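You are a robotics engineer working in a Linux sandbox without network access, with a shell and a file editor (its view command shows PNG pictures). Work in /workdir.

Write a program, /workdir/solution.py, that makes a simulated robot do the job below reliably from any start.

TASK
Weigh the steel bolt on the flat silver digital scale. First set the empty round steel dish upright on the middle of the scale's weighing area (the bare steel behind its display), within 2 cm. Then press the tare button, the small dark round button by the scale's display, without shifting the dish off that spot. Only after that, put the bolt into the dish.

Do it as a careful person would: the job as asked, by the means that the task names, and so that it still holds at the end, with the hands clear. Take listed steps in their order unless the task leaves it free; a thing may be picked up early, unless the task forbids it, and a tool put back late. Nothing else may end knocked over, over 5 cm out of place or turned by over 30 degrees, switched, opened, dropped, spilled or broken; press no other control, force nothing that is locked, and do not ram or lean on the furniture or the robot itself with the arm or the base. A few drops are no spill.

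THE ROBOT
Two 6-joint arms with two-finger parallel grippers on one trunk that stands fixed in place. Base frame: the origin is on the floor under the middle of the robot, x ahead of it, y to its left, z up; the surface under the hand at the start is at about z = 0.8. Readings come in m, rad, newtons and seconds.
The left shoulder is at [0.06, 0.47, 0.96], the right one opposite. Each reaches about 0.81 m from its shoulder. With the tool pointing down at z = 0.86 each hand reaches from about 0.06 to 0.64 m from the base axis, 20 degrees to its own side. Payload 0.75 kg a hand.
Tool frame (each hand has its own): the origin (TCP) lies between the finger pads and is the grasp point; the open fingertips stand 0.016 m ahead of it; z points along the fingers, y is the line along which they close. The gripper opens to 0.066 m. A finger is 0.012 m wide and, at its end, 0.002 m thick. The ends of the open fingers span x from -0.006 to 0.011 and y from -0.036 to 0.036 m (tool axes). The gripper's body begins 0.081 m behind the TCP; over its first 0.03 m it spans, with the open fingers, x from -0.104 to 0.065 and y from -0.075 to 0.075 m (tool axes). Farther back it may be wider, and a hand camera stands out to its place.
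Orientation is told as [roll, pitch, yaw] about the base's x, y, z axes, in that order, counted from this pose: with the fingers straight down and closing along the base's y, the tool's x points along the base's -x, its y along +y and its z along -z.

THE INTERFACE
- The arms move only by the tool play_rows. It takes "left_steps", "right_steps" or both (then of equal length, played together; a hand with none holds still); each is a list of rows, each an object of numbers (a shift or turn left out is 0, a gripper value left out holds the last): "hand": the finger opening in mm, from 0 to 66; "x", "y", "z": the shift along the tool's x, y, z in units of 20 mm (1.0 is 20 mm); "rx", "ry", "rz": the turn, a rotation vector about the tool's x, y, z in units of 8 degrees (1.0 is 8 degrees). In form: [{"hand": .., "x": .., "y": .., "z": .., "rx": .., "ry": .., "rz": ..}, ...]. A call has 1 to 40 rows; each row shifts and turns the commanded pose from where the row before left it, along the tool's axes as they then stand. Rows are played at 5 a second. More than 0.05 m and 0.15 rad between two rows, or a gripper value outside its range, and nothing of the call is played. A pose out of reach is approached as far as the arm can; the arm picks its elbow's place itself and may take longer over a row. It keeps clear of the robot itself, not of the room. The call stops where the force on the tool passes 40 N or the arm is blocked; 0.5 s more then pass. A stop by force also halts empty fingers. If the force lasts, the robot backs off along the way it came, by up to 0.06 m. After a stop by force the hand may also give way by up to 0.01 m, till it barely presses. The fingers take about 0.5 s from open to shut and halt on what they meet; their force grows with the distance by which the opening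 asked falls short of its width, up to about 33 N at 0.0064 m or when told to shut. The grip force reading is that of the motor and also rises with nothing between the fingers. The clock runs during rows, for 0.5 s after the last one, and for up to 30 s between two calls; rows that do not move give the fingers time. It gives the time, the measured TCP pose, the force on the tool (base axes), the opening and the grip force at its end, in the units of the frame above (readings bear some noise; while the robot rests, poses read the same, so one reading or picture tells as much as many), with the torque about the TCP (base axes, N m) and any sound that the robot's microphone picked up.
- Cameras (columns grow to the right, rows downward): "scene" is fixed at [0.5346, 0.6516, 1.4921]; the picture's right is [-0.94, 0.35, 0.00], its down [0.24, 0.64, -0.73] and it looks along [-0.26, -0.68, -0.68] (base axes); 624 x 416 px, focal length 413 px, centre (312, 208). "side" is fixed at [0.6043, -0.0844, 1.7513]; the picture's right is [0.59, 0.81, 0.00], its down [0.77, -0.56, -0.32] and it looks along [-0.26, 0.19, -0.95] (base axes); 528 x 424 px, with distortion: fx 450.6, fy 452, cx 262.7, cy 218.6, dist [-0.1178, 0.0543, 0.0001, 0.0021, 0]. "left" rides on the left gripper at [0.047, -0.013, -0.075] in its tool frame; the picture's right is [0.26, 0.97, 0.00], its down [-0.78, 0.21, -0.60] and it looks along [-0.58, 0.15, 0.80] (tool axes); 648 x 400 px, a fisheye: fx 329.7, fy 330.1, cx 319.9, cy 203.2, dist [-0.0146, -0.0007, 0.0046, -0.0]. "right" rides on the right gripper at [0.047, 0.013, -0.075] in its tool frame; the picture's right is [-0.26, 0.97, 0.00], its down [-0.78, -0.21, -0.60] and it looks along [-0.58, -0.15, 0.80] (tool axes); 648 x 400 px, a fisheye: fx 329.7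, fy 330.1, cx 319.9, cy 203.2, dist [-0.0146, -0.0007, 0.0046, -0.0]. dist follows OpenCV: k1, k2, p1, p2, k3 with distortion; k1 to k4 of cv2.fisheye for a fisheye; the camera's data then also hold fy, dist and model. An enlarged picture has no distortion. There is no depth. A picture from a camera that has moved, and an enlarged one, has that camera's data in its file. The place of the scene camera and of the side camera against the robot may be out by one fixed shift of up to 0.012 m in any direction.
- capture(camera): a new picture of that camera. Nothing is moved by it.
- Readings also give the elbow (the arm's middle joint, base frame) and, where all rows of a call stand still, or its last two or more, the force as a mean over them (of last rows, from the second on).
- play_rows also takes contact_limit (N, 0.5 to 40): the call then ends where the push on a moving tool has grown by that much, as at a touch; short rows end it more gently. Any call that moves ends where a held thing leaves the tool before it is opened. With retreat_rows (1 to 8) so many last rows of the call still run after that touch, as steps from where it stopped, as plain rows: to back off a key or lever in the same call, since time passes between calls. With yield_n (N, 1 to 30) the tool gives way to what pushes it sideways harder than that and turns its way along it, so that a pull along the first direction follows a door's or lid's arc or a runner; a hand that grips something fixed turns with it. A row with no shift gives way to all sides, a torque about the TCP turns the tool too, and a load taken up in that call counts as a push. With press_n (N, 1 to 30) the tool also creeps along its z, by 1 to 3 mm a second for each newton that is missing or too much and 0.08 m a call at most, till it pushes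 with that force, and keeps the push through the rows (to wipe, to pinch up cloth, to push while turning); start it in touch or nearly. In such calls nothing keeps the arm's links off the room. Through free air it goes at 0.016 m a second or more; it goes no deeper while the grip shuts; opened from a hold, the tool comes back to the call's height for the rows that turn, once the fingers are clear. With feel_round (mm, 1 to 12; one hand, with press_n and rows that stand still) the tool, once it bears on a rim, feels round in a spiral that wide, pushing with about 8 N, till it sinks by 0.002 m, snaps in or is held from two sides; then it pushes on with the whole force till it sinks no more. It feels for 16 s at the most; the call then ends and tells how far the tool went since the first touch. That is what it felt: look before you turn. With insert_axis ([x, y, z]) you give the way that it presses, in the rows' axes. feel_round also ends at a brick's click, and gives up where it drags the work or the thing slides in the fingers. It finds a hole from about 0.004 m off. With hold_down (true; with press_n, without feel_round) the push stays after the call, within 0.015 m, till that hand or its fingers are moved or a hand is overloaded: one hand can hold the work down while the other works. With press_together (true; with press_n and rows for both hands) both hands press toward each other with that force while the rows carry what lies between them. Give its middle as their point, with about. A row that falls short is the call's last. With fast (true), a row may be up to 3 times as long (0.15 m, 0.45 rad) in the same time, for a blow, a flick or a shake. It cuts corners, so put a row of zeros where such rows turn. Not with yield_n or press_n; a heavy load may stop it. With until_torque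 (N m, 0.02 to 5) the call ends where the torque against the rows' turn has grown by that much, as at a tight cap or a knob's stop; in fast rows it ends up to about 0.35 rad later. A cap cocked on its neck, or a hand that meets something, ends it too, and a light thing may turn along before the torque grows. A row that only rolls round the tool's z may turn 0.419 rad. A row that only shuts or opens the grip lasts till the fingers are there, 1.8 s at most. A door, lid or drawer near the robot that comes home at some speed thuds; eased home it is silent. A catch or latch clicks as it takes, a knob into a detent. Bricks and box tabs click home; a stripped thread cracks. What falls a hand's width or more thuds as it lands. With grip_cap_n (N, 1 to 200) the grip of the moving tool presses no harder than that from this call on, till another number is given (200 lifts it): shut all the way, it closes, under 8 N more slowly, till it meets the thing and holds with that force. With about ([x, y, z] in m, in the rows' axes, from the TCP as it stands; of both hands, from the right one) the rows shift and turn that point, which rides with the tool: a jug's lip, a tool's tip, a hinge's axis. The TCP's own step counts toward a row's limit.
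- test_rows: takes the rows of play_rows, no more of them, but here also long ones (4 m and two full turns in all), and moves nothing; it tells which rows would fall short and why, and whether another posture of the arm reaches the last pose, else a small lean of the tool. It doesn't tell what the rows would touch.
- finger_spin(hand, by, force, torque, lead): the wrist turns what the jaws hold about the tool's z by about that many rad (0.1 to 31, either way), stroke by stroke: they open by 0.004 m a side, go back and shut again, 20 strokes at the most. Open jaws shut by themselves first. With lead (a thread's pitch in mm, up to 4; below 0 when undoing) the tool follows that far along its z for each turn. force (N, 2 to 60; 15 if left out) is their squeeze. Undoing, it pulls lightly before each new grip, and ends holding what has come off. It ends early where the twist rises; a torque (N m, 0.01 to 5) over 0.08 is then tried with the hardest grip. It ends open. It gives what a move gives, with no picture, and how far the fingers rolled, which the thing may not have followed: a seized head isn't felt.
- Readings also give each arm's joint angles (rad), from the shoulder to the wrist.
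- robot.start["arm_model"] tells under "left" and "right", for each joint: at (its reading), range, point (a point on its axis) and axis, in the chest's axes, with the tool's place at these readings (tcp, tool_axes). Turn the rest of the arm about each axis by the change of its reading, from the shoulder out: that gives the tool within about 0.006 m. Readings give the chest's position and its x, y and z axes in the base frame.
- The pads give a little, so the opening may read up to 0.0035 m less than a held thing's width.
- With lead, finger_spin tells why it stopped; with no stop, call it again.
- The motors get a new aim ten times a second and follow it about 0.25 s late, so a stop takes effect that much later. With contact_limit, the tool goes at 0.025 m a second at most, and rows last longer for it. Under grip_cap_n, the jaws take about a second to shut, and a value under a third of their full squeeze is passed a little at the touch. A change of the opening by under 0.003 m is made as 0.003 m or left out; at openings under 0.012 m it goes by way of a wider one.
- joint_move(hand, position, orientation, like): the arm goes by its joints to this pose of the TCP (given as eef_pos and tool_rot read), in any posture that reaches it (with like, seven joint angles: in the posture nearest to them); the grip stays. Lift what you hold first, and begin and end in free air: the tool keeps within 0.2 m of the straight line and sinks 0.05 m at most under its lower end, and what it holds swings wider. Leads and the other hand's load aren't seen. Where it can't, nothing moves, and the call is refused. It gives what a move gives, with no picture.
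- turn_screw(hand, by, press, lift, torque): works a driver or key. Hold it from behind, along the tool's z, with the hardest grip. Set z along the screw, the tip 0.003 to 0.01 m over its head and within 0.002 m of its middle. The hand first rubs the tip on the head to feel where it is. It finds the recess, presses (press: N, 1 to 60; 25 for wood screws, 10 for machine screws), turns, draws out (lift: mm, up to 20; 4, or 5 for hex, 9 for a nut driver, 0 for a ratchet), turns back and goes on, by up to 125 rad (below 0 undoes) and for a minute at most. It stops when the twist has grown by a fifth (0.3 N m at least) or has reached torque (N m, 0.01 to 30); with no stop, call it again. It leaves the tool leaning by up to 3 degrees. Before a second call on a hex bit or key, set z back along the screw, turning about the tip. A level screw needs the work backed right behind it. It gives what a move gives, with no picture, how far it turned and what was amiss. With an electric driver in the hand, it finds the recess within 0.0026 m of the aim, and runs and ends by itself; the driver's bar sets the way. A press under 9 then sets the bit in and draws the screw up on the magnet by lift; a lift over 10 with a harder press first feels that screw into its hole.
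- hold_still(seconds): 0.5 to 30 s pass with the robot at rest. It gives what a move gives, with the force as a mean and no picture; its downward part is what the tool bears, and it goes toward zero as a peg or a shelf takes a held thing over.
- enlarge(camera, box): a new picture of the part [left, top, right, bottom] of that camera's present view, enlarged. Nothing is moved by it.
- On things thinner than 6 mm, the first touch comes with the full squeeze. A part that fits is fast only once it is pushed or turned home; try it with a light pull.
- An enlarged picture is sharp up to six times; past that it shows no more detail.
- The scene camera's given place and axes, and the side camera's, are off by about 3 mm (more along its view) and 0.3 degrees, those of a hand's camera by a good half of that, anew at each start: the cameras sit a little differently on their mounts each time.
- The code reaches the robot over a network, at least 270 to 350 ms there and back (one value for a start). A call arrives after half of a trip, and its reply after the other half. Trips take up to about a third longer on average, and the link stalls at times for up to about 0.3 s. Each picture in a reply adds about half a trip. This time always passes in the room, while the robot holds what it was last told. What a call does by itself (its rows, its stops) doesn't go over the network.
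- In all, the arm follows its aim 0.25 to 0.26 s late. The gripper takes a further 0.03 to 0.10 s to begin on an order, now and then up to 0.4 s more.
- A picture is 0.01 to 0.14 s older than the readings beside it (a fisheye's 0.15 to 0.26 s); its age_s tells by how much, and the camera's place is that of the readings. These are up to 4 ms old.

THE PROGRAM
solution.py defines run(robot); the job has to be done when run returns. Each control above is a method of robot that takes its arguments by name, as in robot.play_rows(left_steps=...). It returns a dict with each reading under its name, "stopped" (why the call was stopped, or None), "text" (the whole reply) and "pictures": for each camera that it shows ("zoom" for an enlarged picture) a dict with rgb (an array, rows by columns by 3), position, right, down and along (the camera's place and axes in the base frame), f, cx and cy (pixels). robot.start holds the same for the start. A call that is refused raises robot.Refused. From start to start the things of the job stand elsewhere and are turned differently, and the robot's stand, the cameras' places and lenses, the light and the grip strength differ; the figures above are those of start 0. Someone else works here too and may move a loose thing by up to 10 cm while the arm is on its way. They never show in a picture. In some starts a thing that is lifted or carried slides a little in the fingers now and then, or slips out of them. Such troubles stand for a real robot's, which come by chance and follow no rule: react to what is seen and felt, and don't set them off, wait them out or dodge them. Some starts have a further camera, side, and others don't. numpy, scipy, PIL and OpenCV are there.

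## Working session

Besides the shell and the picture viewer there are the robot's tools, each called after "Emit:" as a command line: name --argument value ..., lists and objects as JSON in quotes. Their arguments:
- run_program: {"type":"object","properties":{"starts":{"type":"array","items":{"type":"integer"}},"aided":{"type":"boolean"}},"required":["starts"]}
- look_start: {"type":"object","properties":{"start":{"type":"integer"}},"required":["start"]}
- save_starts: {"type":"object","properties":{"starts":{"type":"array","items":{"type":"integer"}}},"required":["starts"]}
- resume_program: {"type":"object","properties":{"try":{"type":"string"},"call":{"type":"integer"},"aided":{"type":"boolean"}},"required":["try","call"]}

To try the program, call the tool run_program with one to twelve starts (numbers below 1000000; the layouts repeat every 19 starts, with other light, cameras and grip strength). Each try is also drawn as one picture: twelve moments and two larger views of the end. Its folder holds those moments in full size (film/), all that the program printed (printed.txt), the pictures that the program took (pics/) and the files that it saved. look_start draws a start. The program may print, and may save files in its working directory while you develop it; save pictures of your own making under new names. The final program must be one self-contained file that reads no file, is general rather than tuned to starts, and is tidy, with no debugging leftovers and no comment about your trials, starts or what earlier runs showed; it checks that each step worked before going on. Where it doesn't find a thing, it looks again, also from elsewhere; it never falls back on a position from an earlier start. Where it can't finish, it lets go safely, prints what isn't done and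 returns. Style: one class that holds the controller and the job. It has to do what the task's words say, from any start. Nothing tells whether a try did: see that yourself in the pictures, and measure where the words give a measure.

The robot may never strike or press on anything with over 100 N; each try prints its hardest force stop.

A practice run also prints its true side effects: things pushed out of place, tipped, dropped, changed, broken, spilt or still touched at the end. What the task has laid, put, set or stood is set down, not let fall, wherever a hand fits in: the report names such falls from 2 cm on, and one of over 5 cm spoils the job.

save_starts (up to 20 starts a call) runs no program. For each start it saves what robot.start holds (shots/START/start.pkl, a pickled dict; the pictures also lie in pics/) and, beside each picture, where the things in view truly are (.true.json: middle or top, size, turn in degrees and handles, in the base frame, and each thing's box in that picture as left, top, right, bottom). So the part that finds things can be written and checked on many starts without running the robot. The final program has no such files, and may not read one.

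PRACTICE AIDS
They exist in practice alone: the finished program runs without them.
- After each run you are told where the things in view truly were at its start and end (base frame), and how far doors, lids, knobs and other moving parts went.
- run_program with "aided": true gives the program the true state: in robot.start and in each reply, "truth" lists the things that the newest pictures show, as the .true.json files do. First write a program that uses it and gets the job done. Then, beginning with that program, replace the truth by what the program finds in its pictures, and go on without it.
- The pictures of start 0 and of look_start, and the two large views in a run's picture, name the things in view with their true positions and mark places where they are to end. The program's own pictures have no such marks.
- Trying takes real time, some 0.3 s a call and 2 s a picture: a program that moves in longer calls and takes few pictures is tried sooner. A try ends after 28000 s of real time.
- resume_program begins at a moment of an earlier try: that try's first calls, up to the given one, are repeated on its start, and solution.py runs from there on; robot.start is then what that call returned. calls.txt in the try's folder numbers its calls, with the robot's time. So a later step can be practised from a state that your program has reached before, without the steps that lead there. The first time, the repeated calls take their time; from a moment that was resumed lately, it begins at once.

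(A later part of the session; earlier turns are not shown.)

Emit:
run_program --starts '[64,65,66,67,68,69,70,71,72,73,74,75]'

```text
start 64: the program ran to its end; ended at 216 s after 126 calls; force stops 0; side effects: none; picture: runs/014_start64/film.png
truly, at the start (base frame, m): steel parts dish middle [0.459, -0.241, 0.821], turned -167.0 degrees; parts scale pan top [0.475, 0.05, 0.818], turned -90.0 degrees; parts scale tare button middle [0.371, -0.005, 0.819], slid to -0.0 (shut 0.0, open 0.002); bolt middle [0.45, 0.226, 0.809], turned 14.0 degrees; screw dish top [0.459, -0.241, 0.814], turned -167.0 degrees; nut middle [0.397, 0.24, 0.804], turned -90.0 degrees; parts scale middle [0.457, 0.05, 0.809], turned -90.0 degrees; valve housing middle [0.632, 0.172, 0.819], turned -89.0 degrees; valve housing middle [0.63, 0.266, 0.819], turned -88.0 degrees; cell lamp switch middle [0.595, 0.382, 0.867], turned to 90.0 degrees (shut 0.0, open 90.0); part tray middle [0.667, 0.22, 0.808], turned -88.0 degrees; part tray middle [0.669, 0.0, 0.808], turned -92.0 degrees; dust plug middle [0.705, 0.059, 0.835], turned -92.0 degrees; code reader middle [0.681, -0.299, 0.883], turned -160.0 degrees; sponge middle [0.667, -0.19, 0.816]; valve housing middle [0.704, 0.174, 0.819], turned -89.0 degrees
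truly, at the end (base frame, m): steel parts dish middle [0.488, 0.05, 0.839], turned -103.0 degrees; parts scale pan top [0.475, 0.05, 0.818], turned -90.0 degrees; parts scale tare button middle [0.371, -0.005, 0.819], slid to -0.0 (shut 0.0, open 0.002); bolt middle [0.487, 0.049, 0.841], turned -49.0 degrees; screw dish top [0.488, 0.05, 0.832], turned -103.0 degrees; nut middle [0.397, 0.24, 0.804], turned -90.0 degrees; cell lamp switch middle [0.595, 0.382, 0.867], turned to 90.0 degrees (shut 0.0, open 90.0); start button middle [0.595, 0.432, 0.862], slid to -0.0 (shut 0.0, open 0.004); reset button middle [0.595, 0.478, 0.862], slid to -0.0 (shut 0.0, open 0.004); shuttle switch middle [0.595, 0.532, 0.867], turned to 0.0 degrees (shut 0.0, open 90.0); bench emergency stop middle [0.603, 0.595, 0.899], slid to 0.0 (shut 0.0, open 0.007); route card middle [0.59, -0.47, 0.801], turned -87.0 degrees
truly, parts that move: parts scale tare button slides from 0 (shut) to 2 (open) mm: -0 at the start, -0 to 2 on the way, -0 at the end; cell lamp switch turns from 0 (shut) to 90 (open) degrees: 90 at the start, 90 to 90 on the way, 90 at the end; start button slides from 0 (shut) to 4 (open) mm: -0 at the start, -0 to -0 on the way, -0 at the end; reset button slides from 0 (shut) to 4 (open) mm: -0 at the start, -0 to -0 on the way, -0 at the end; shuttle switch turns from 0 (shut) to 90 (open) degrees: 0 at the start, 0 to 0 on the way, 0 at the end; bench emergency stop slides from 0 (shut) to 7 (open) mm: 0 at the start, 0 to 0 on the way, 0 at the end; tools drawer slides from 0 (shut) to 400 (open) mm: 0 at the start, 0 to 0 on the way, 0 at the end; spares drawer slides from 0 (shut) to 400 (open) mm: 0 at the start, 0 to 0 on the way, 0 at the end
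Done: the bolt is on the tared scale.

start 65: the program ran to its end; ended at 162 s after 92 calls; force stops 0; side effects: none; picture: runs/014_start65/film.png
truly, at the start (base frame, m): steel parts dish middle [0.41, -0.177, 0.821], turned 47.0 degrees; parts scale pan top [0.427, 0.1, 0.818], turned -90.0 degrees; parts scale tare button middle [0.323, 0.045, 0.819], slid to -0.0 (shut 0.0, open 0.002); bolt middle [0.335, 0.335, 0.809], turned -26.0 degrees; screw dish top [0.41, -0.177, 0.814], turned 47.0 degrees; parts scale middle [0.409, 0.1, 0.809], turned -90.0 degrees; nut middle [0.349, 0.29, 0.804], turned -90.0 degrees; valve housing middle [0.584, 0.222, 0.819], turned -89.0 degrees; sponge middle [0.619, -0.14, 0.816]; code reader middle [0.633, -0.249, 0.883], turned -160.0 degrees; part tray middle [0.621, 0.05, 0.808], turned -92.0 degrees; dust plug middle [0.654, 0.015, 0.835], turned -92.0 degrees
truly, at the end (base frame, m): steel parts dish middle [0.424, 0.098, 0.839], turned 77.0 degrees; parts scale pan top [0.427, 0.1, 0.818], turned -90.0 degrees; parts scale tare button middle [0.323, 0.045, 0.819], slid to -0.0 (shut 0.0, open 0.002); bolt middle [0.423, 0.094, 0.841], turned -48.0 degrees; screw dish top [0.424, 0.098, 0.832], turned 77.0 degrees; nut middle [0.349, 0.29, 0.804], turned -90.0 degrees; cell lamp switch middle [0.545, 0.432, 0.867], turned to 90.0 degrees (shut 0.0, open 90.0); start button middle [0.545, 0.482, 0.862], slid to -0.0 (shut 0.0, open 0.004); reset button middle [0.545, 0.528, 0.862], slid to -0.0 (shut 0.0, open 0.004); route card middle [0.54, -0.42, 0.801], turned -87.0 degrees; parts scale middle [0.409, 0.1, 0.809], turned -90.0 degrees; shuttle switch middle [0.545, 0.582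, 0.867], turned to 0.0 degrees (shut 0.0, open 90.0); valve housing middle [0.582, 0.316, 0.819], turned -88.0 degrees; bench emergency stop middle [0.553, 0.645, 0.899], slid to 0.0 (shut 0.0, open 0.007); tools drawer middle [0.384, -0.449, 0.647], slid to 0.0 (shut 0.0, open 0.4); code reader middle [0.633, -0.249, 0.883], turned -160.0 degrees
truly, parts that move: parts scale tare button slides from 0 (shut) to 2 (open) mm: -0 at the start, -0 to 2 on the way, -0 at the end; cell lamp switch turns from 0 (shut) to 90 (open) degrees: 90 at the start, 90 to 90 on the way, 90 at the end; start button slides from 0 (shut) to 4 (open) mm: -0 at the start, -0 to -0 on the way, -0 at the end; reset button slides from 0 (shut) to 4 (open) mm: -0 at the start, -0 to -0 on the way, -0 at the end; shuttle switch turns from 0 (shut) to 90 (open) degrees: 0 at the start, 0 to 0 on the way, 0 at the end; bench emergency stop slides from 0 (shut) to 7 (open) mm: 0 at the start, 0 to 0 on the way, 0 at the end; tools drawer slides from 0 (shut) to 400 (open) mm: 0 at the start, 0 to 0 on the way, 0 at the end; spares drawer slides from 0 (shut) to 400 (open) mm: 0 at the start, 0 to 0 on the way, 0 at the end
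Done: the bolt is on the tared scale.

start 66: the program ran to its end; ended at 161 s after 95 calls; force stops 0; side effects: none; picture: runs/014_start66/film.png
truly, at the start (base frame, m): steel parts dish middle [0.467, -0.234, 0.821], turned -38.0 degrees; parts scale pan top [0.479, 0.1, 0.818], turned -90.0 degrees; parts scale tare button middle [0.375, 0.045, 0.819], slid to -0.0 (shut 0.0, open 0.002); bolt middle [0.558, 0.302, 0.809], turned -125.0 degrees; screw dish top [0.467, -0.234, 0.814], turned -38.0 degrees; parts scale middle [0.461, 0.1, 0.809], turned -90.0 degrees; nut middle [0.401, 0.29, 0.804], turned -90.0 degrees; valve housing middle [0.636, 0.222, 0.819], turned -89.0 degrees; cell lamp switch middle [0.545, 0.432, 0.867], turned to 90.0 degrees (shut 0.0, open 90.0); part tray middle [0.673, 0.05, 0.808], turned -92.0 degrees; valve housing middle [0.634, 0.316, 0.819], turned -89.0 degrees; dust plug middle [0.709, 0.109, 0.835], turned -92.0 degrees; part tray middle [0.671, 0.27, 0.808], turned -89.0 degrees; code reader middle [0.685, -0.249, 0.883], turned -160.0 degrees; valve housing middle [0.711, 0.096, 0.819], turned -92.0 degrees; dust plug middle [0.706, 0.015, 0.835], turned -92.0 degrees
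truly, at the end (base frame, m): steel parts dish middle [0.471, 0.089, 0.839], turned -5.0 degrees; parts scale pan top [0.479, 0.1, 0.818], turned -90.0 degrees; parts scale tare button middle [0.375, 0.045, 0.819], slid to -0.0 (shut 0.0, open 0.002); bolt middle [0.47, 0.083, 0.841], turned 140.0 degrees; screw dish top [0.471, 0.089, 0.832], turned -5.0 degrees; nut middle [0.401, 0.29, 0.804], turned -90.0 degrees; cell lamp switch middle [0.545, 0.432, 0.867], turned to 90.0 degrees (shut 0.0, open 90.0); start button middle [0.545, 0.482, 0.862], slid to -0.0 (shut 0.0, open 0.004); reset button middle [0.545, 0.528, 0.862], slid to -0.0 (shut 0.0, open 0.004); route card middle [0.54, -0.42, 0.801], turned -87.0 degrees; shuttle switch middle [0.545, 0.582, 0.867], turned to 0.0 degrees (shut 0.0, open 90.0); bench emergency stop middle [0.553, 0.645, 0.899], slid to 0.0 (shut 0.0, open 0.007); parts scale middle [0.461, 0.1, 0.809], turned -90.0 degrees; tools drawer middle [0.383, -0.449, 0.647], slid to 0.0 (shut 0.0, open 0.4)
truly, parts that move: parts scale tare button slides from 0 (shut) to 2 (open) mm: -0 at the start, -0 to 1.4 on the way, -0 at the end; cell lamp switch turns from 0 (shut) to 90 (open) degrees: 90 at the start, 90 to 90 on the way, 90 at the end; start button slides from 0 (shut) to 4 (open) mm: -0 at the start, -0 to -0 on the way, -0 at the end; reset button slides from 0 (shut) to 4 (open) mm: -0 at the start, -0 to -0 on the way, -0 at the end; shuttle switch turns from 0 (shut) to 90 (open) degrees: 0 at the start, 0 to 0 on the way, 0 at the end; bench emergency stop slides from 0 (shut) to 7 (open) mm: 0 at the start, 0 to 0 on the way, 0 at the end; tools drawer slides from 0 (shut) to 400 (open) mm: 0 at the start, 0 to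 0 on the way, 0 at the end; ultrasonic bath timer knob turns from 0 (shut) to 270 (open) degrees: 0 at the start, 0 to 0 on the way, 0 at the end
Done: the bolt is on the tared scale.

start 67: the program ran to its end; ended at 1833 s after 1413 calls; force stops 0; side effects: parts scale was pushed out of place; picture: runs/014_start67/film.png
truly, at the start (base frame, m): steel parts dish middle [0.364, -0.262, 0.821], turned -48.0 degrees; parts scale pan top [0.434, 0.0, 0.818], turned -90.0 degrees; parts scale tare button middle [0.33, -0.055, 0.819], slid to -0.0 (shut 0.0, open 0.002); bolt middle [0.422, 0.146, 0.809], turned -69.0 degrees; screw dish top [0.364, -0.262, 0.814], turned -48.0 degrees; parts scale middle [0.416, 0.0, 0.809], turned -90.0 degrees; nut middle [0.356, 0.19, 0.804], turned -90.0 degrees; valve housing middle [0.591, 0.122, 0.819], turned -89.0 degrees; valve housing middle [0.589, 0.216, 0.819], turned -89.0 degrees; part tray middle [0.628, -0.05, 0.808], turned -92.0 degrees; dust plug middle [0.664, 0.009, 0.835], turned -92.0 degrees; part tray middle [0.626, 0.17, 0.808], turned -89.0 degrees; cell lamp switch middle [0.545, 0.332, 0.867], turned to 90.0 degrees (shut 0.0, open 90.0); valve housing middle [0.666, -0.004, 0.819], turned -92.0 degrees; valve housing middle [0.663, 0.124, 0.819], turned -89.0 degrees; dust plug middle [0.661, -0.085, 0.835], turned -92.0 degrees
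truly, at the end (base frame, m): steel parts dish middle [0.465, 0.126, 0.839], turned 110.0 degrees; parts scale pan top [0.454, 0.122, 0.818], turned -100.0 degrees; parts scale tare button middle [0.341, 0.087, 0.819], slid to -0.0 (shut 0.0, open 0.002); bolt middle [0.436, 0.212, 0.809], turned -29.0 degrees; screw dish top [0.465, 0.126, 0.832], turned 110.0 degrees; nut middle [0.346, 0.209, 0.804], turned -78.0 degrees; start button middle [0.545, 0.382, 0.862], slid to -0.0 (shut 0.0, open 0.004); cell lamp switch middle [0.545, 0.332, 0.867], turned to 90.0 degrees (shut 0.0, open 90.0); reset button middle [0.545, 0.428, 0.862], slid to -0.0 (shut 0.0, open 0.004); shuttle switch middle [0.545, 0.482, 0.867], turned to 0.0 degrees (shut 0.0, open 90.0); bench emergency stop middle [0.553, 0.545, 0.899], slid to 0.0 (shut 0.0, open 0.007); route card middle [0.518, -0.529, 0.801], turned -97.0 degrees; parts scale middle [0.436, 0.125, 0.809], turned -100.0 degrees; code reader middle [0.64, -0.349, 0.883], turned -160.0 degrees
truly, parts that move: parts scale tare button slides from 0 (shut) to 2 (open) mm: -0 at the start, -0 to 1.8 on the way, -0 at the end; cell lamp switch turns from 0 (shut) to 90 (open) degrees: 90 at the start, 90 to 90 on the way, 90 at the end; start button slides from 0 (shut) to 4 (open) mm: -0 at the start, -0 to -0 on the way, -0 at the end; reset button slides from 0 (shut) to 4 (open) mm: -0 at the start, -0 to -0 on the way, -0 at the end; shuttle switch turns from 0 (shut) to 90 (open) degrees: 0 at the start, 0 to 0 on the way, 0 at the end; bench emergency stop slides from 0 (shut) to 7 (open) mm: 0 at the start, 0 to 0 on the way, 0 at the end; tools drawer slides from 0 (shut) to 400 (open) mm: 0 at the start, 0 to 0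 on the way, 0 at the end; ultrasonic bath timer knob turns from 0 (shut) to 270 (open) degrees: 0 at the start, 0 to 0 on the way, 0 at the end
Trouble: the bolt is not in the fingers
Trouble: the bolt is not in the fingers
Trouble: the bolt is nowhere to be seen
Trouble: the bolt is nowhere to be seen
Trouble: the bolt is nowhere to be seen
Trouble: the bolt is nowhere to be seen
Trouble: the bolt is not in the fingers
Trouble: the bolt is not in the fingers
Trouble: the bolt is nowhere to be seen
Trouble: the bolt is not in the fingers
Trouble: the bolt is not in the fingers
Trouble: the bolt is nowhere to be seen
Not done: putting the bolt into the dish

start 68: the program ran to its end; ended at 159 s after 96 calls; force stops 0; side effects: none; picture: runs/014_start68/film.png
truly, at the start (base frame, m): steel parts dish middle [0.416, -0.279, 0.821], turned 93.0 degrees; parts scale pan top [0.436, 0.05, 0.818], turned -90.0 degrees; parts scale tare button middle [0.332, -0.005, 0.819], slid to -0.0 (shut 0.0, open 0.002); bolt middle [0.503, 0.22, 0.809], turned -167.0 degrees; screw dish top [0.416, -0.279, 0.814], turned 93.0 degrees; parts scale middle [0.418, 0.05, 0.809], turned -90.0 degrees; nut middle [0.358, 0.24, 0.804], turned -90.0 degrees; valve housing middle [0.593, 0.172, 0.819], turned -89.0 degrees; code reader middle [0.642, -0.299, 0.883], turned -160.0 degrees; part tray middle [0.63, 0.0, 0.808], turned -92.0 degrees
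truly, at the end (base frame, m): steel parts dish middle [0.435, 0.054, 0.839], turned 127.0 degrees; parts scale pan top [0.436, 0.05, 0.818], turned -90.0 degrees; parts scale tare button middle [0.332, -0.005, 0.819], slid to -0.0 (shut 0.0, open 0.002); bolt middle [0.433, 0.051, 0.841], turned 128.0 degrees; screw dish top [0.435, 0.054, 0.832], turned 127.0 degrees; nut middle [0.358, 0.24, 0.804], turned -90.0 degrees; cell lamp switch middle [0.545, 0.382, 0.867], turned to 90.0 degrees (shut 0.0, open 90.0); start button middle [0.545, 0.432, 0.862], slid to -0.0 (shut 0.0, open 0.004); reset button middle [0.545, 0.478, 0.862], slid to -0.0 (shut 0.0, open 0.004); shuttle switch middle [0.545, 0.532, 0.867], turned to 0.0 degrees (shut 0.0, open 90.0); route card middle [0.54, -0.47, 0.801], turned -87.0 degrees; bench emergency stop middle [0.553, 0.595, 0.899], slid to 0.0 (shut 0.0, open 0.007); valve housing middle [0.591, 0.266, 0.819], turned -89.0 degrees; code reader middle [0.642, -0.299, 0.883], turned -160.0 degrees; parts scale middle [0.418, 0.05, 0.809], turned -90.0 degrees
truly, parts that move: parts scale tare button slides from 0 (shut) to 2 (open) mm: -0 at the start, -0 to 1.5 on the way, -0 at the end; cell lamp switch turns from 0 (shut) to 90 (open) degrees: 90 at the start, 90 to 90 on the way, 90 at the end; start button slides from 0 (shut) to 4 (open) mm: -0 at the start, -0 to -0 on the way, -0 at the end; reset button slides from 0 (shut) to 4 (open) mm: -0 at the start, -0 to -0 on the way, -0 at the end; shuttle switch turns from 0 (shut) to 90 (open) degrees: 0 at the start, 0 to 0 on the way, 0 at the end; bench emergency stop slides from 0 (shut) to 7 (open) mm: 0 at the start, 0 to 0 on the way, 0 at the end; tools drawer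 slides from 0 (shut) to 400 (open) mm: 0 at the start, 0 to 0 on the way, 0 at the end; ultrasonic bath timer knob turns from 0 (shut) to 270 (open) degrees: 0 at the start, 0 to 0 on the way, 0 at the end
Done: the bolt is on the tared scale.

start 69: the program ran to its end; ended at 156 s after 93 calls; force stops 0; side effects: none; picture: runs/014_start69/film.png
truly, at the start (base frame, m): steel parts dish middle [0.444, -0.245, 0.821], turned -122.0 degrees; parts scale pan top [0.482, 0.0, 0.818], turned -90.0 degrees; parts scale tare button middle [0.378, -0.055, 0.819], slid to -0.0 (shut 0.0, open 0.002); bolt middle [0.357, 0.132, 0.809], turned 61.0 degrees; screw dish top [0.444, -0.245, 0.814], turned -122.0 degrees; nut middle [0.404, 0.19, 0.804], turned -90.0 degrees; parts scale middle [0.464, 0.0, 0.809], turned -90.0 degrees; code reader middle [0.688, -0.349, 0.883], turned -160.0 degrees; sponge middle [0.674, -0.24, 0.816]; route card middle [0.54, -0.52, 0.801], turned -87.0 degrees; cell lamp switch middle [0.545, 0.332, 0.867], turned to 90.0 degrees (shut 0.0, open 90.0); dust plug middle [0.709, -0.085, 0.835], turned -92.0 degrees; part tray middle [0.676, -0.05, 0.808], turned -92.0 degrees; valve housing middle [0.71, -0.098, 0.819], turned -92.0 degrees; valve housing middle [0.639, 0.122, 0.819], turned -89.0 degrees
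truly, at the end (base frame, m): steel parts dish middle [0.474, 0.002, 0.839], turned -89.0 degrees; parts scale pan top [0.482, 0.0, 0.818], turned -90.0 degrees; parts scale tare button middle [0.378, -0.055, 0.819], slid to -0.0 (shut 0.0, open 0.002); bolt middle [0.465, 0.008, 0.841], turned 131.0 degrees; screw dish top [0.474, 0.002, 0.832], turned -89.0 degrees; nut middle [0.404, 0.19, 0.804], turned -90.0 degrees; start button middle [0.545, 0.382, 0.862], slid to -0.0 (shut 0.0, open 0.004); cell lamp switch middle [0.545, 0.332, 0.867], turned to 90.0 degrees (shut 0.0, open 90.0); reset button middle [0.545, 0.428, 0.862], slid to -0.0 (shut 0.0, open 0.004); shuttle switch middle [0.545, 0.482, 0.867], turned to 0.0 degrees (shut 0.0, open 90.0); bench emergency stop middle [0.553, 0.545, 0.899], slid to 0.0 (shut 0.0, open 0.007); route card middle [0.54, -0.52, 0.801], turned -87.0 degrees
truly, parts that move: parts scale tare button slides from 0 (shut) to 2 (open) mm: -0 at the start, -0 to 1.5 on the way, -0 at the end; cell lamp switch turns from 0 (shut) to 90 (open) degrees: 90 at the start, 90 to 90 on the way, 90 at the end; start button slides from 0 (shut) to 4 (open) mm: -0 at the start, -0 to -0 on the way, -0 at the end; reset button slides from 0 (shut) to 4 (open) mm: -0 at the start, -0 to -0 on the way, -0 at the end; shuttle switch turns from 0 (shut) to 90 (open) degrees: 0 at the start, 0 to 0 on the way, 0 at the end; bench emergency stop slides from 0 (shut) to 7 (open) mm: 0 at the start, 0 to 0 on the way, 0 at the end; tools drawer slides from 0 (shut) to 400 (open) mm: 0 at the start, 0 to 0 on the way, 0 at the end; test button slides from 0 (shut) to 4 (open) mm: -0 at the start, -0 to -0 on the way, -0 at the end
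Done: the bolt is on the tared scale.

start 70: the program ran to its end; ended at 163 s after 95 calls; force stops 0; side effects: none; picture: runs/014_start70/film.png
truly, at the start (base frame, m): steel parts dish middle [0.291, -0.229, 0.821], turned -155.0 degrees; parts scale pan top [0.321, 0.1, 0.818], turned -90.0 degrees; parts scale tare button middle [0.217, 0.045, 0.819], slid to -0.0 (shut 0.0, open 0.002); bolt middle [0.401, 0.301, 0.809], turned -84.0 degrees; screw dish top [0.291, -0.229, 0.814], turned -155.0 degrees; parts scale middle [0.303, 0.1, 0.809], turned -90.0 degrees; valve housing middle [0.478, 0.222, 0.819], turned -89.0 degrees; dust plug middle [0.551, 0.109, 0.835], turned -92.0 degrees; part tray middle [0.515, 0.05, 0.808], turned -92.0 degrees; nut middle [0.243, 0.29, 0.804], turned -90.0 degrees; valve housing middle [0.553, 0.096, 0.819], turned -92.0 degrees; dust plug middle [0.548, 0.015, 0.835], turned -92.0 degrees; valve housing middle [0.55, 0.224, 0.819], turned -89.0 degrees; valve housing middle [0.476, 0.316, 0.819], turned -89.0 degrees; valve housing middle [0.549, 0.002, 0.819], turned -92.0 degrees; part tray middle [0.513, 0.27, 0.808], turned -89.0 degrees
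truly, at the end (base frame, m): steel parts dish middle [0.315, 0.101, 0.839], turned -106.0 degrees; parts scale pan top [0.321, 0.1, 0.818], turned -90.0 degrees; parts scale tare button middle [0.217, 0.045, 0.819], slid to -0.0 (shut 0.0, open 0.002); bolt middle [0.307, 0.112, 0.841], turned -62.0 degrees; screw dish top [0.315, 0.101, 0.832], turned -106.0 degrees; nut middle [0.243, 0.29, 0.804], turned -90.0 degrees; valve housing middle [0.476, 0.316, 0.819], turned -89.0 degrees; code reader middle [0.527, -0.249, 0.883], turned -160.0 degrees; cell lamp switch middle [0.545, 0.432, 0.867], turned to 90.0 degrees (shut 0.0, open 90.0); valve housing middle [0.478, 0.222, 0.819], turned -89.0 degrees; parts scale middle [0.303, 0.1, 0.809], turned -90.0 degrees; start button middle [0.545, 0.482, 0.862], slid to -0.0 (shut 0.0, open 0.004); part tray middle [0.513, 0.27, 0.808], turned -89.0 degrees; reset button middle [0.545, 0.528, 0.862], slid to -0.0 (shut 0.0, open 0.004); valve housing middle [0.548, 0.318, 0.819], turned -89.0 degrees; route card middle [0.54, -0.42, 0.801], turned -87.0 degrees
truly, parts that move: parts scale tare button slides from 0 (shut) to 2 (open) mm: -0 at the start, -0 to 1.8 on the way, -0 at the end; cell lamp switch turns from 0 (shut) to 90 (open) degrees: 90 at the start, 90 to 90 on the way, 90 at the end; start button slides from 0 (shut) to 4 (open) mm: -0 at the start, -0 to -0 on the way, -0 at the end; reset button slides from 0 (shut) to 4 (open) mm: -0 at the start, -0 to -0 on the way, -0 at the end; tools drawer slides from 0 (shut) to 400 (open) mm: 0 at the start, 0 to 0 on the way, 0 at the end; spares drawer slides from 0 (shut) to 400 (open) mm: 0 at the start, 0 to 0 on the way, 0 at the end
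Done: the bolt is on the tared scale.

start 71: the program ran to its end; ended at 160 s after 99 calls; force stops 0; side effects: none; picture: runs/014_start71/film.png
truly, at the start (base frame, m): steel parts dish middle [0.417, -0.214, 0.821], turned 1.0 degrees; parts scale pan top [0.414, 0.1, 0.818], turned -90.0 degrees; parts scale tare button middle [0.31, 0.045, 0.819], slid to -0.0 (shut 0.0, open 0.002); bolt middle [0.468, 0.36, 0.809], turned 133.0 degrees; screw dish top [0.417, -0.214, 0.814], turned 1.0 degrees; parts scale middle [0.396, 0.1, 0.809], turned -90.0 degrees; nut middle [0.336, 0.29, 0.804], turned -90.0 degrees; valve housing middle [0.571, 0.222, 0.819], turned -89.0 degrees; valve housing middle [0.569, 0.316, 0.819], turned -88.0 degrees; part tray middle [0.608, 0.05, 0.808], turned -92.0 degrees; dust plug middle [0.644, 0.109, 0.835], turned -92.0 degrees; part tray middle [0.606, 0.27, 0.808], turned -88.0 degrees; valve housing middle [0.646, 0.096, 0.819], turned -92.0 degrees; valve housing middle [0.643, 0.224, 0.819], turned -89.0 degrees; dust plug middle [0.641, 0.015, 0.835], turned -92.0 degrees; cell lamp switch middle [0.545, 0.432, 0.867], turned to 90.0 degrees (shut 0.0, open 90.0)
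truly, at the end (base frame, m): steel parts dish middle [0.416, 0.105, 0.839], turned 24.0 degrees; parts scale pan top [0.414, 0.1, 0.818], turned -90.0 degrees; parts scale tare button middle [0.31, 0.045, 0.819], slid to -0.0 (shut 0.0, open 0.002); bolt middle [0.423, 0.106, 0.841], turned 137.0 degrees; screw dish top [0.416, 0.105, 0.832], turned 24.0 degrees; nut middle [0.336, 0.29, 0.804], turned -90.0 degrees; cell lamp switch middle [0.545, 0.432, 0.867], turned to 90.0 degrees (shut 0.0, open 90.0); start button middle [0.545, 0.482, 0.862], slid to -0.0 (shut 0.0, open 0.004); reset button middle [0.545, 0.528, 0.862], slid to -0.0 (shut 0.0, open 0.004); parts scale middle [0.396, 0.1, 0.809], turned -90.0 degrees; route card middle [0.54, -0.42, 0.801], turned -87.0 degrees; valve housing middle [0.569, 0.316, 0.819], turned -88.0 degrees; shuttle switch middle [0.545, 0.582, 0.867], turned to 0.0 degrees (shut 0.0, open 90.0); valve housing middle [0.571, 0.222, 0.819], turned -89.0 degrees; code reader middle [0.62, -0.249, 0.883], turned -160.0 degrees; tools drawer middle [0.384, -0.449, 0.647], slid to 0.0 (shut 0.0, open 0.4)
truly, parts that move: parts scale tare button slides from 0 (shut) to 2 (open) mm: -0 at the start, -0 to 1.3 on the way, -0 at the end; cell lamp switch turns from 0 (shut) to 90 (open) degrees: 90 at the start, 90 to 90 on the way, 90 at the end; start button slides from 0 (shut) to 4 (open) mm: -0 at the start, -0 to -0 on the way, -0 at the end; reset button slides from 0 (shut) to 4 (open) mm: -0 at the start, -0 to -0 on the way, -0 at the end; shuttle switch turns from 0 (shut) to 90 (open) degrees: 0 at the start, 0 to 0 on the way, 0 at the end; bench emergency stop slides from 0 (shut) to 7 (open) mm: 0 at the start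, 0 to 0 on the way, 0 at the end; tools drawer slides from 0 (shut) to 400 (open) mm: 0 at the start, 0 to 0 on the way, 0 at the end; spares drawer slides from 0 (shut) to 400 (open) mm: 0 at the start, 0 to 0 on the way, 0 at the end
Done: the bolt is on the tared scale.

start 72: the program ran to its end; ended at 152 s after 94 calls; force stops 0; side effects: none; picture: runs/014_start72/film.png
truly, at the start (base frame, m): steel parts dish middle [0.308, -0.182, 0.821], turned -97.0 degrees; parts scale pan top [0.332, 0.0, 0.818], turned -90.0 degrees; parts scale tare button middle [0.228, -0.055, 0.819], slid to -0.0 (shut 0.0, open 0.002); bolt middle [0.389, 0.212, 0.809], turned -136.0 degrees; screw dish top [0.308, -0.182, 0.814], turned -97.0 degrees; parts scale middle [0.314, 0.0, 0.809], turned -90.0 degrees; valve housing middle [0.489, 0.122, 0.819], turned -89.0 degrees; nut middle [0.254, 0.19, 0.804], turned -90.0 degrees; valve housing middle [0.487, 0.216, 0.819], turned -89.0 degrees; dust plug middle [0.562, 0.009, 0.835], turned -92.0 degrees; part tray middle [0.524, 0.17, 0.808], turned -89.0 degrees; valve housing middle [0.561, 0.124, 0.819], turned -89.0 degrees; part tray middle [0.526, -0.05, 0.808], turned -92.0 degrees; valve housing middle [0.564, -0.004, 0.819], turned -92.0 degrees; dust plug middle [0.559, -0.085, 0.835], turned -92.0 degrees; valve housing middle [0.559, 0.218, 0.819], turned -89.0 degrees
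truly, at the end (base frame, m): steel parts dish middle [0.334, 0.004, 0.839], turned -52.0 degrees; parts scale pan top [0.332, 0.0, 0.818], turned -90.0 degrees; parts scale tare button middle [0.228, -0.055, 0.819], slid to -0.0 (shut 0.0, open 0.002); bolt middle [0.332, -0.001, 0.841], turned 118.0 degrees; screw dish top [0.334, 0.004, 0.832], turned -52.0 degrees; nut middle [0.254, 0.19, 0.804], turned -90.0 degrees; code reader middle [0.538, -0.349, 0.883], turned -160.0 degrees; start button middle [0.545, 0.382, 0.862], slid to -0.0 (shut 0.0, open 0.004); cell lamp switch middle [0.545, 0.332, 0.867], turned to 90.0 degrees (shut 0.0, open 90.0); reset button middle [0.545, 0.428, 0.862], slid to -0.0 (shut 0.0, open 0.004); shuttle switch middle [0.545, 0.482, 0.867], turned to 0.0 degrees (shut 0.0, open 90.0); valve housing middle [0.487, 0.216, 0.819], turned -89.0 degrees; bench emergency stop middle [0.553, 0.545, 0.899], slid to 0.0 (shut 0.0, open 0.007); sponge middle [0.524, -0.24, 0.816]; route card middle [0.54, -0.52, 0.801], turned -87.0 degrees; valve housing middle [0.559, 0.218, 0.819], turned -89.0 degrees
truly, parts that move: parts scale tare button slides from 0 (shut) to 2 (open) mm: -0 at the start, -0 to 2 on the way, -0 at the end; start button slides from 0 (shut) to 4 (open) mm: -0 at the start, -0 to -0 on the way, -0 at the end; cell lamp switch turns from 0 (shut) to 90 (open) degrees: 90 at the start, 90 to 90 on the way, 90 at the end; reset button slides from 0 (shut) to 4 (open) mm: -0 at the start, -0 to -0 on the way, -0 at the end; shuttle switch turns from 0 (shut) to 90 (open) degrees: 0 at the start, 0 to 0 on the way, 0 at the end; bench emergency stop slides from 0 (shut) to 7 (open) mm: 0 at the start, 0 to 0 on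 the way, 0 at the end
Done: the bolt is on the tared scale.

start 73: the program ran to its end; ended at 215 s after 135 calls; force stops 0; side effects: none; picture: runs/014_start73/film.png
truly, at the start (base frame, m): steel parts dish middle [0.487, -0.269, 0.821], turned -6.0 degrees; parts scale pan top [0.44, 0.05, 0.818], turned -90.0 degrees; parts scale tare button middle [0.336, -0.005, 0.819], slid to -0.0 (shut 0.0, open 0.002); bolt middle [0.479, 0.174, 0.809], turned -6.0 degrees; screw dish top [0.487, -0.269, 0.814], turned -6.0 degrees; parts scale middle [0.422, 0.05, 0.809], turned -90.0 degrees; nut middle [0.362, 0.24, 0.804], turned -90.0 degrees; valve housing middle [0.597, 0.172, 0.819], turned -89.0 degrees; valve housing middle [0.595, 0.266, 0.819], turned -89.0 degrees; part tray middle [0.634, 0.0, 0.808], turned -92.0 degrees; dust plug middle [0.67, 0.059, 0.835], turned -92.0 degrees; part tray middle [0.632, 0.22, 0.808], turned -89.0 degrees; cell lamp switch middle [0.545, 0.382, 0.867], turned to 90.0 degrees (shut 0.0, open 90.0); valve housing middle [0.672, 0.046, 0.819], turned -92.0 degrees; dust plug middle [0.667, -0.035, 0.835], turned -92.0 degrees; valve housing middle [0.669, 0.174, 0.819], turned -89.0 degrees
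truly, at the end (base frame, m): steel parts dish middle [0.447, 0.049, 0.839], turned 76.0 degrees; parts scale pan top [0.44, 0.05, 0.818], turned -90.0 degrees; parts scale tare button middle [0.336, -0.005, 0.819], slid to -0.0 (shut 0.0, open 0.002); bolt middle [0.409, 0.084, 0.854], turned -34.0 degrees; screw dish top [0.447, 0.049, 0.832], turned 76.0 degrees; nut middle [0.362, 0.24, 0.804], turned -90.0 degrees; cell lamp switch middle [0.545, 0.382, 0.867], turned to 90.0 degrees (shut 0.0, open 90.0); start button middle [0.545, 0.432, 0.862], slid to -0.0 (shut 0.0, open 0.004); reset button middle [0.545, 0.478, 0.862], slid to -0.0 (shut 0.0, open 0.004); shuttle switch middle [0.545, 0.532, 0.867], turned to 0.0 degrees (shut 0.0, open 90.0); route card middle [0.54, -0.47, 0.801], turned -87.0 degrees; bench emergency stop middle [0.553, 0.595, 0.899], slid to 0.0 (shut 0.0, open 0.007); code reader middle [0.646, -0.299, 0.883], turned -160.0 degrees; valve housing middle [0.595, 0.266, 0.819], turned -89.0 degrees
truly, parts that move: parts scale tare button slides from 0 (shut) to 2 (open) mm: -0 at the start, -0 to 1.2 on the way, -0 at the end; cell lamp switch turns from 0 (shut) to 90 (open) degrees: 90 at the start, 90 to 90 on the way, 90 at the end; start button slides from 0 (shut) to 4 (open) mm: -0 at the start, -0 to -0 on the way, -0 at the end; reset button slides from 0 (shut) to 4 (open) mm: -0 at the start, -0 to -0 on the way, -0 at the end; shuttle switch turns from 0 (shut) to 90 (open) degrees: 0 at the start, 0 to 0 on the way, 0 at the end; bench emergency stop slides from 0 (shut) to 7 (open) mm: 0 at the start, 0 to 0 on the way, 0 at the end; tools drawer slides from 0 (shut) to 400 (open) mm: 0 at the start, 0 to 0 on the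 way, 0 at the end; ultrasonic bath timer knob turns from 0 (shut) to 270 (open) degrees: 0 at the start, 0 to 0 on the way, 0 at the end
Trouble: the bolt is no longer where it was
Done: the bolt is on the tared scale.

start 74: the program ran to its end; ended at 202 s after 118 calls; force stops 0; side effects: none; picture: runs/014_start74/film.png
truly, at the start (base frame, m): steel parts dish middle [0.44, -0.19, 0.821], turned -140.0 degrees; parts scale pan top [0.488, 0.05, 0.818], turned -90.0 degrees; parts scale tare button middle [0.384, -0.005, 0.819], slid to -0.0 (shut 0.0, open 0.002); bolt middle [0.527, 0.301, 0.809], turned 150.0 degrees; screw dish top [0.44, -0.19, 0.814], turned -140.0 degrees; nut middle [0.41, 0.24, 0.804], turned -90.0 degrees; parts scale middle [0.47, 0.05, 0.809], turned -90.0 degrees; sponge middle [0.68, -0.19, 0.816]; code reader middle [0.694, -0.299, 0.883], turned -160.0 degrees
truly, at the end (base frame, m): steel parts dish middle [0.499, 0.05, 0.839], turned -75.0 degrees; parts scale pan top [0.488, 0.052, 0.818], turned -90.0 degrees; parts scale tare button middle [0.385, -0.003, 0.819], slid to -0.0 (shut 0.0, open 0.002); bolt middle [0.491, 0.047, 0.841], turned 130.0 degrees; screw dish top [0.499, 0.05, 0.832], turned -75.0 degrees; nut middle [0.41, 0.24, 0.804], turned -90.0 degrees; cell lamp switch middle [0.595, 0.382, 0.867], turned to 90.0 degrees (shut 0.0, open 90.0); start button middle [0.595, 0.432, 0.862], slid to -0.0 (shut 0.0, open 0.004); reset button middle [0.595, 0.478, 0.862], slid to -0.0 (shut 0.0, open 0.004); shuttle switch middle [0.595, 0.532, 0.867], turned to 0.0 degrees (shut 0.0, open 90.0); route card middle [0.59, -0.47, 0.801], turned -87.0 degrees; bench emergency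 stop middle [0.603, 0.595, 0.899], slid to 0.0 (shut 0.0, open 0.007)
truly, parts that move: parts scale tare button slides from 0 (shut) to 2 (open) mm: -0 at the start, -0 to 1.7 on the way, -0 at the end; cell lamp switch turns from 0 (shut) to 90 (open) degrees: 90 at the start, 90 to 90 on the way, 90 at the end; start button slides from 0 (shut) to 4 (open) mm: -0 at the start, -0 to -0 on the way, -0 at the end; reset button slides from 0 (shut) to 4 (open) mm: -0 at the start, -0 to -0 on the way, -0 at the end; shuttle switch turns from 0 (shut) to 90 (open) degrees: 0 at the start, 0 to 0 on the way, 0 at the end; bench emergency stop slides from 0 (shut) to 7 (open) mm: 0 at the start, 0 to 0 on the way, 0 at the end; tools drawer slides from 0 (shut) to 400 (open) mm: 0 at the start, 0 to 0 on the way, 0 at the end
Done: the bolt is on the tared scale.

start 75: the program ran to its end; ended at 187 s after 119 calls; force stops 0; side effects: none; picture: runs/014_start75/film.png
truly, at the start (base frame, m): steel parts dish middle [0.322, -0.17, 0.821], turned 135.0 degrees; parts scale pan top [0.32, 0.1, 0.818], turned -90.0 degrees; parts scale tare button middle [0.216, 0.045, 0.819], slid to -0.0 (shut 0.0, open 0.002); bolt middle [0.248, 0.378, 0.809], turned -43.0 degrees; screw dish top [0.322, -0.17, 0.814], turned 135.0 degrees; valve housing middle [0.477, 0.222, 0.819], turned -89.0 degrees; nut middle [0.242, 0.29, 0.804], turned -90.0 degrees; valve housing middle [0.475, 0.316, 0.819], turned -88.0 degrees; parts scale middle [0.302, 0.1, 0.809], turned -90.0 degrees; part tray middle [0.512, 0.27, 0.808], turned -88.0 degrees; valve housing middle [0.549, 0.224, 0.819], turned -89.0 degrees; code reader middle [0.526, -0.249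, 0.883], turned -160.0 degrees; valve housing middle [0.547, 0.318, 0.819], turned -89.0 degrees; cell lamp switch middle [0.545, 0.432, 0.867], turned to 90.0 degrees (shut 0.0, open 90.0); dust plug middle [0.55, 0.109, 0.835], turned -92.0 degrees; sponge middle [0.512, -0.14, 0.816]
truly, at the end (base frame, m): steel parts dish middle [0.313, 0.105, 0.839], turned 167.0 degrees; parts scale pan top [0.32, 0.1, 0.818], turned -90.0 degrees; parts scale tare button middle [0.216, 0.045, 0.819], slid to -0.0 (shut 0.0, open 0.002); bolt middle [0.315, 0.1, 0.841], turned -55.0 degrees; screw dish top [0.313, 0.105, 0.832], turned 167.0 degrees; nut middle [0.242, 0.29, 0.804], turned -90.0 degrees; valve housing middle [0.475, 0.316, 0.819], turned -88.0 degrees; code reader middle [0.526, -0.249, 0.883], turned -160.0 degrees; cell lamp switch middle [0.545, 0.432, 0.867], turned to 90.0 degrees (shut 0.0, open 90.0); valve housing middle [0.477, 0.222, 0.819], turned -89.0 degrees; start button middle [0.545, 0.482, 0.862], slid to -0.0 (shut 0.0, open 0.004); parts scale middle [0.302, 0.1, 0.809], turned -90.0 degrees; part tray middle [0.512, 0.27, 0.808], turned -88.0 degrees; reset button middle [0.545, 0.528, 0.862], slid to -0.0 (shut 0.0, open 0.004); valve housing middle [0.547, 0.318, 0.819], turned -89.0 degrees; route card middle [0.54, -0.42, 0.801], turned -87.0 degrees
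truly, parts that move: parts scale tare button slides from 0 (shut) to 2 (open) mm: -0 at the start, -0 to 1.6 on the way, -0 at the end; cell lamp switch turns from 0 (shut) to 90 (open) degrees: 90 at the start, 90 to 90 on the way, 90 at the end; start button slides from 0 (shut) to 4 (open) mm: -0 at the start, -0 to -0 on the way, -0 at the end; reset button slides from 0 (shut) to 4 (open) mm: -0 at the start, -0 to -0 on the way, -0 at the end; tools drawer slides from 0 (shut) to 400 (open) mm: 0 at the start, 0 to 0 on the way, 0 at the end; shuttle switch turns from 0 (shut) to 90 (open) degrees: 0 at the start, 0 to 0 on the way, 0 at the end
Trouble: the bolt is no longer where it was
Done: the bolt is on the tared scale.
```

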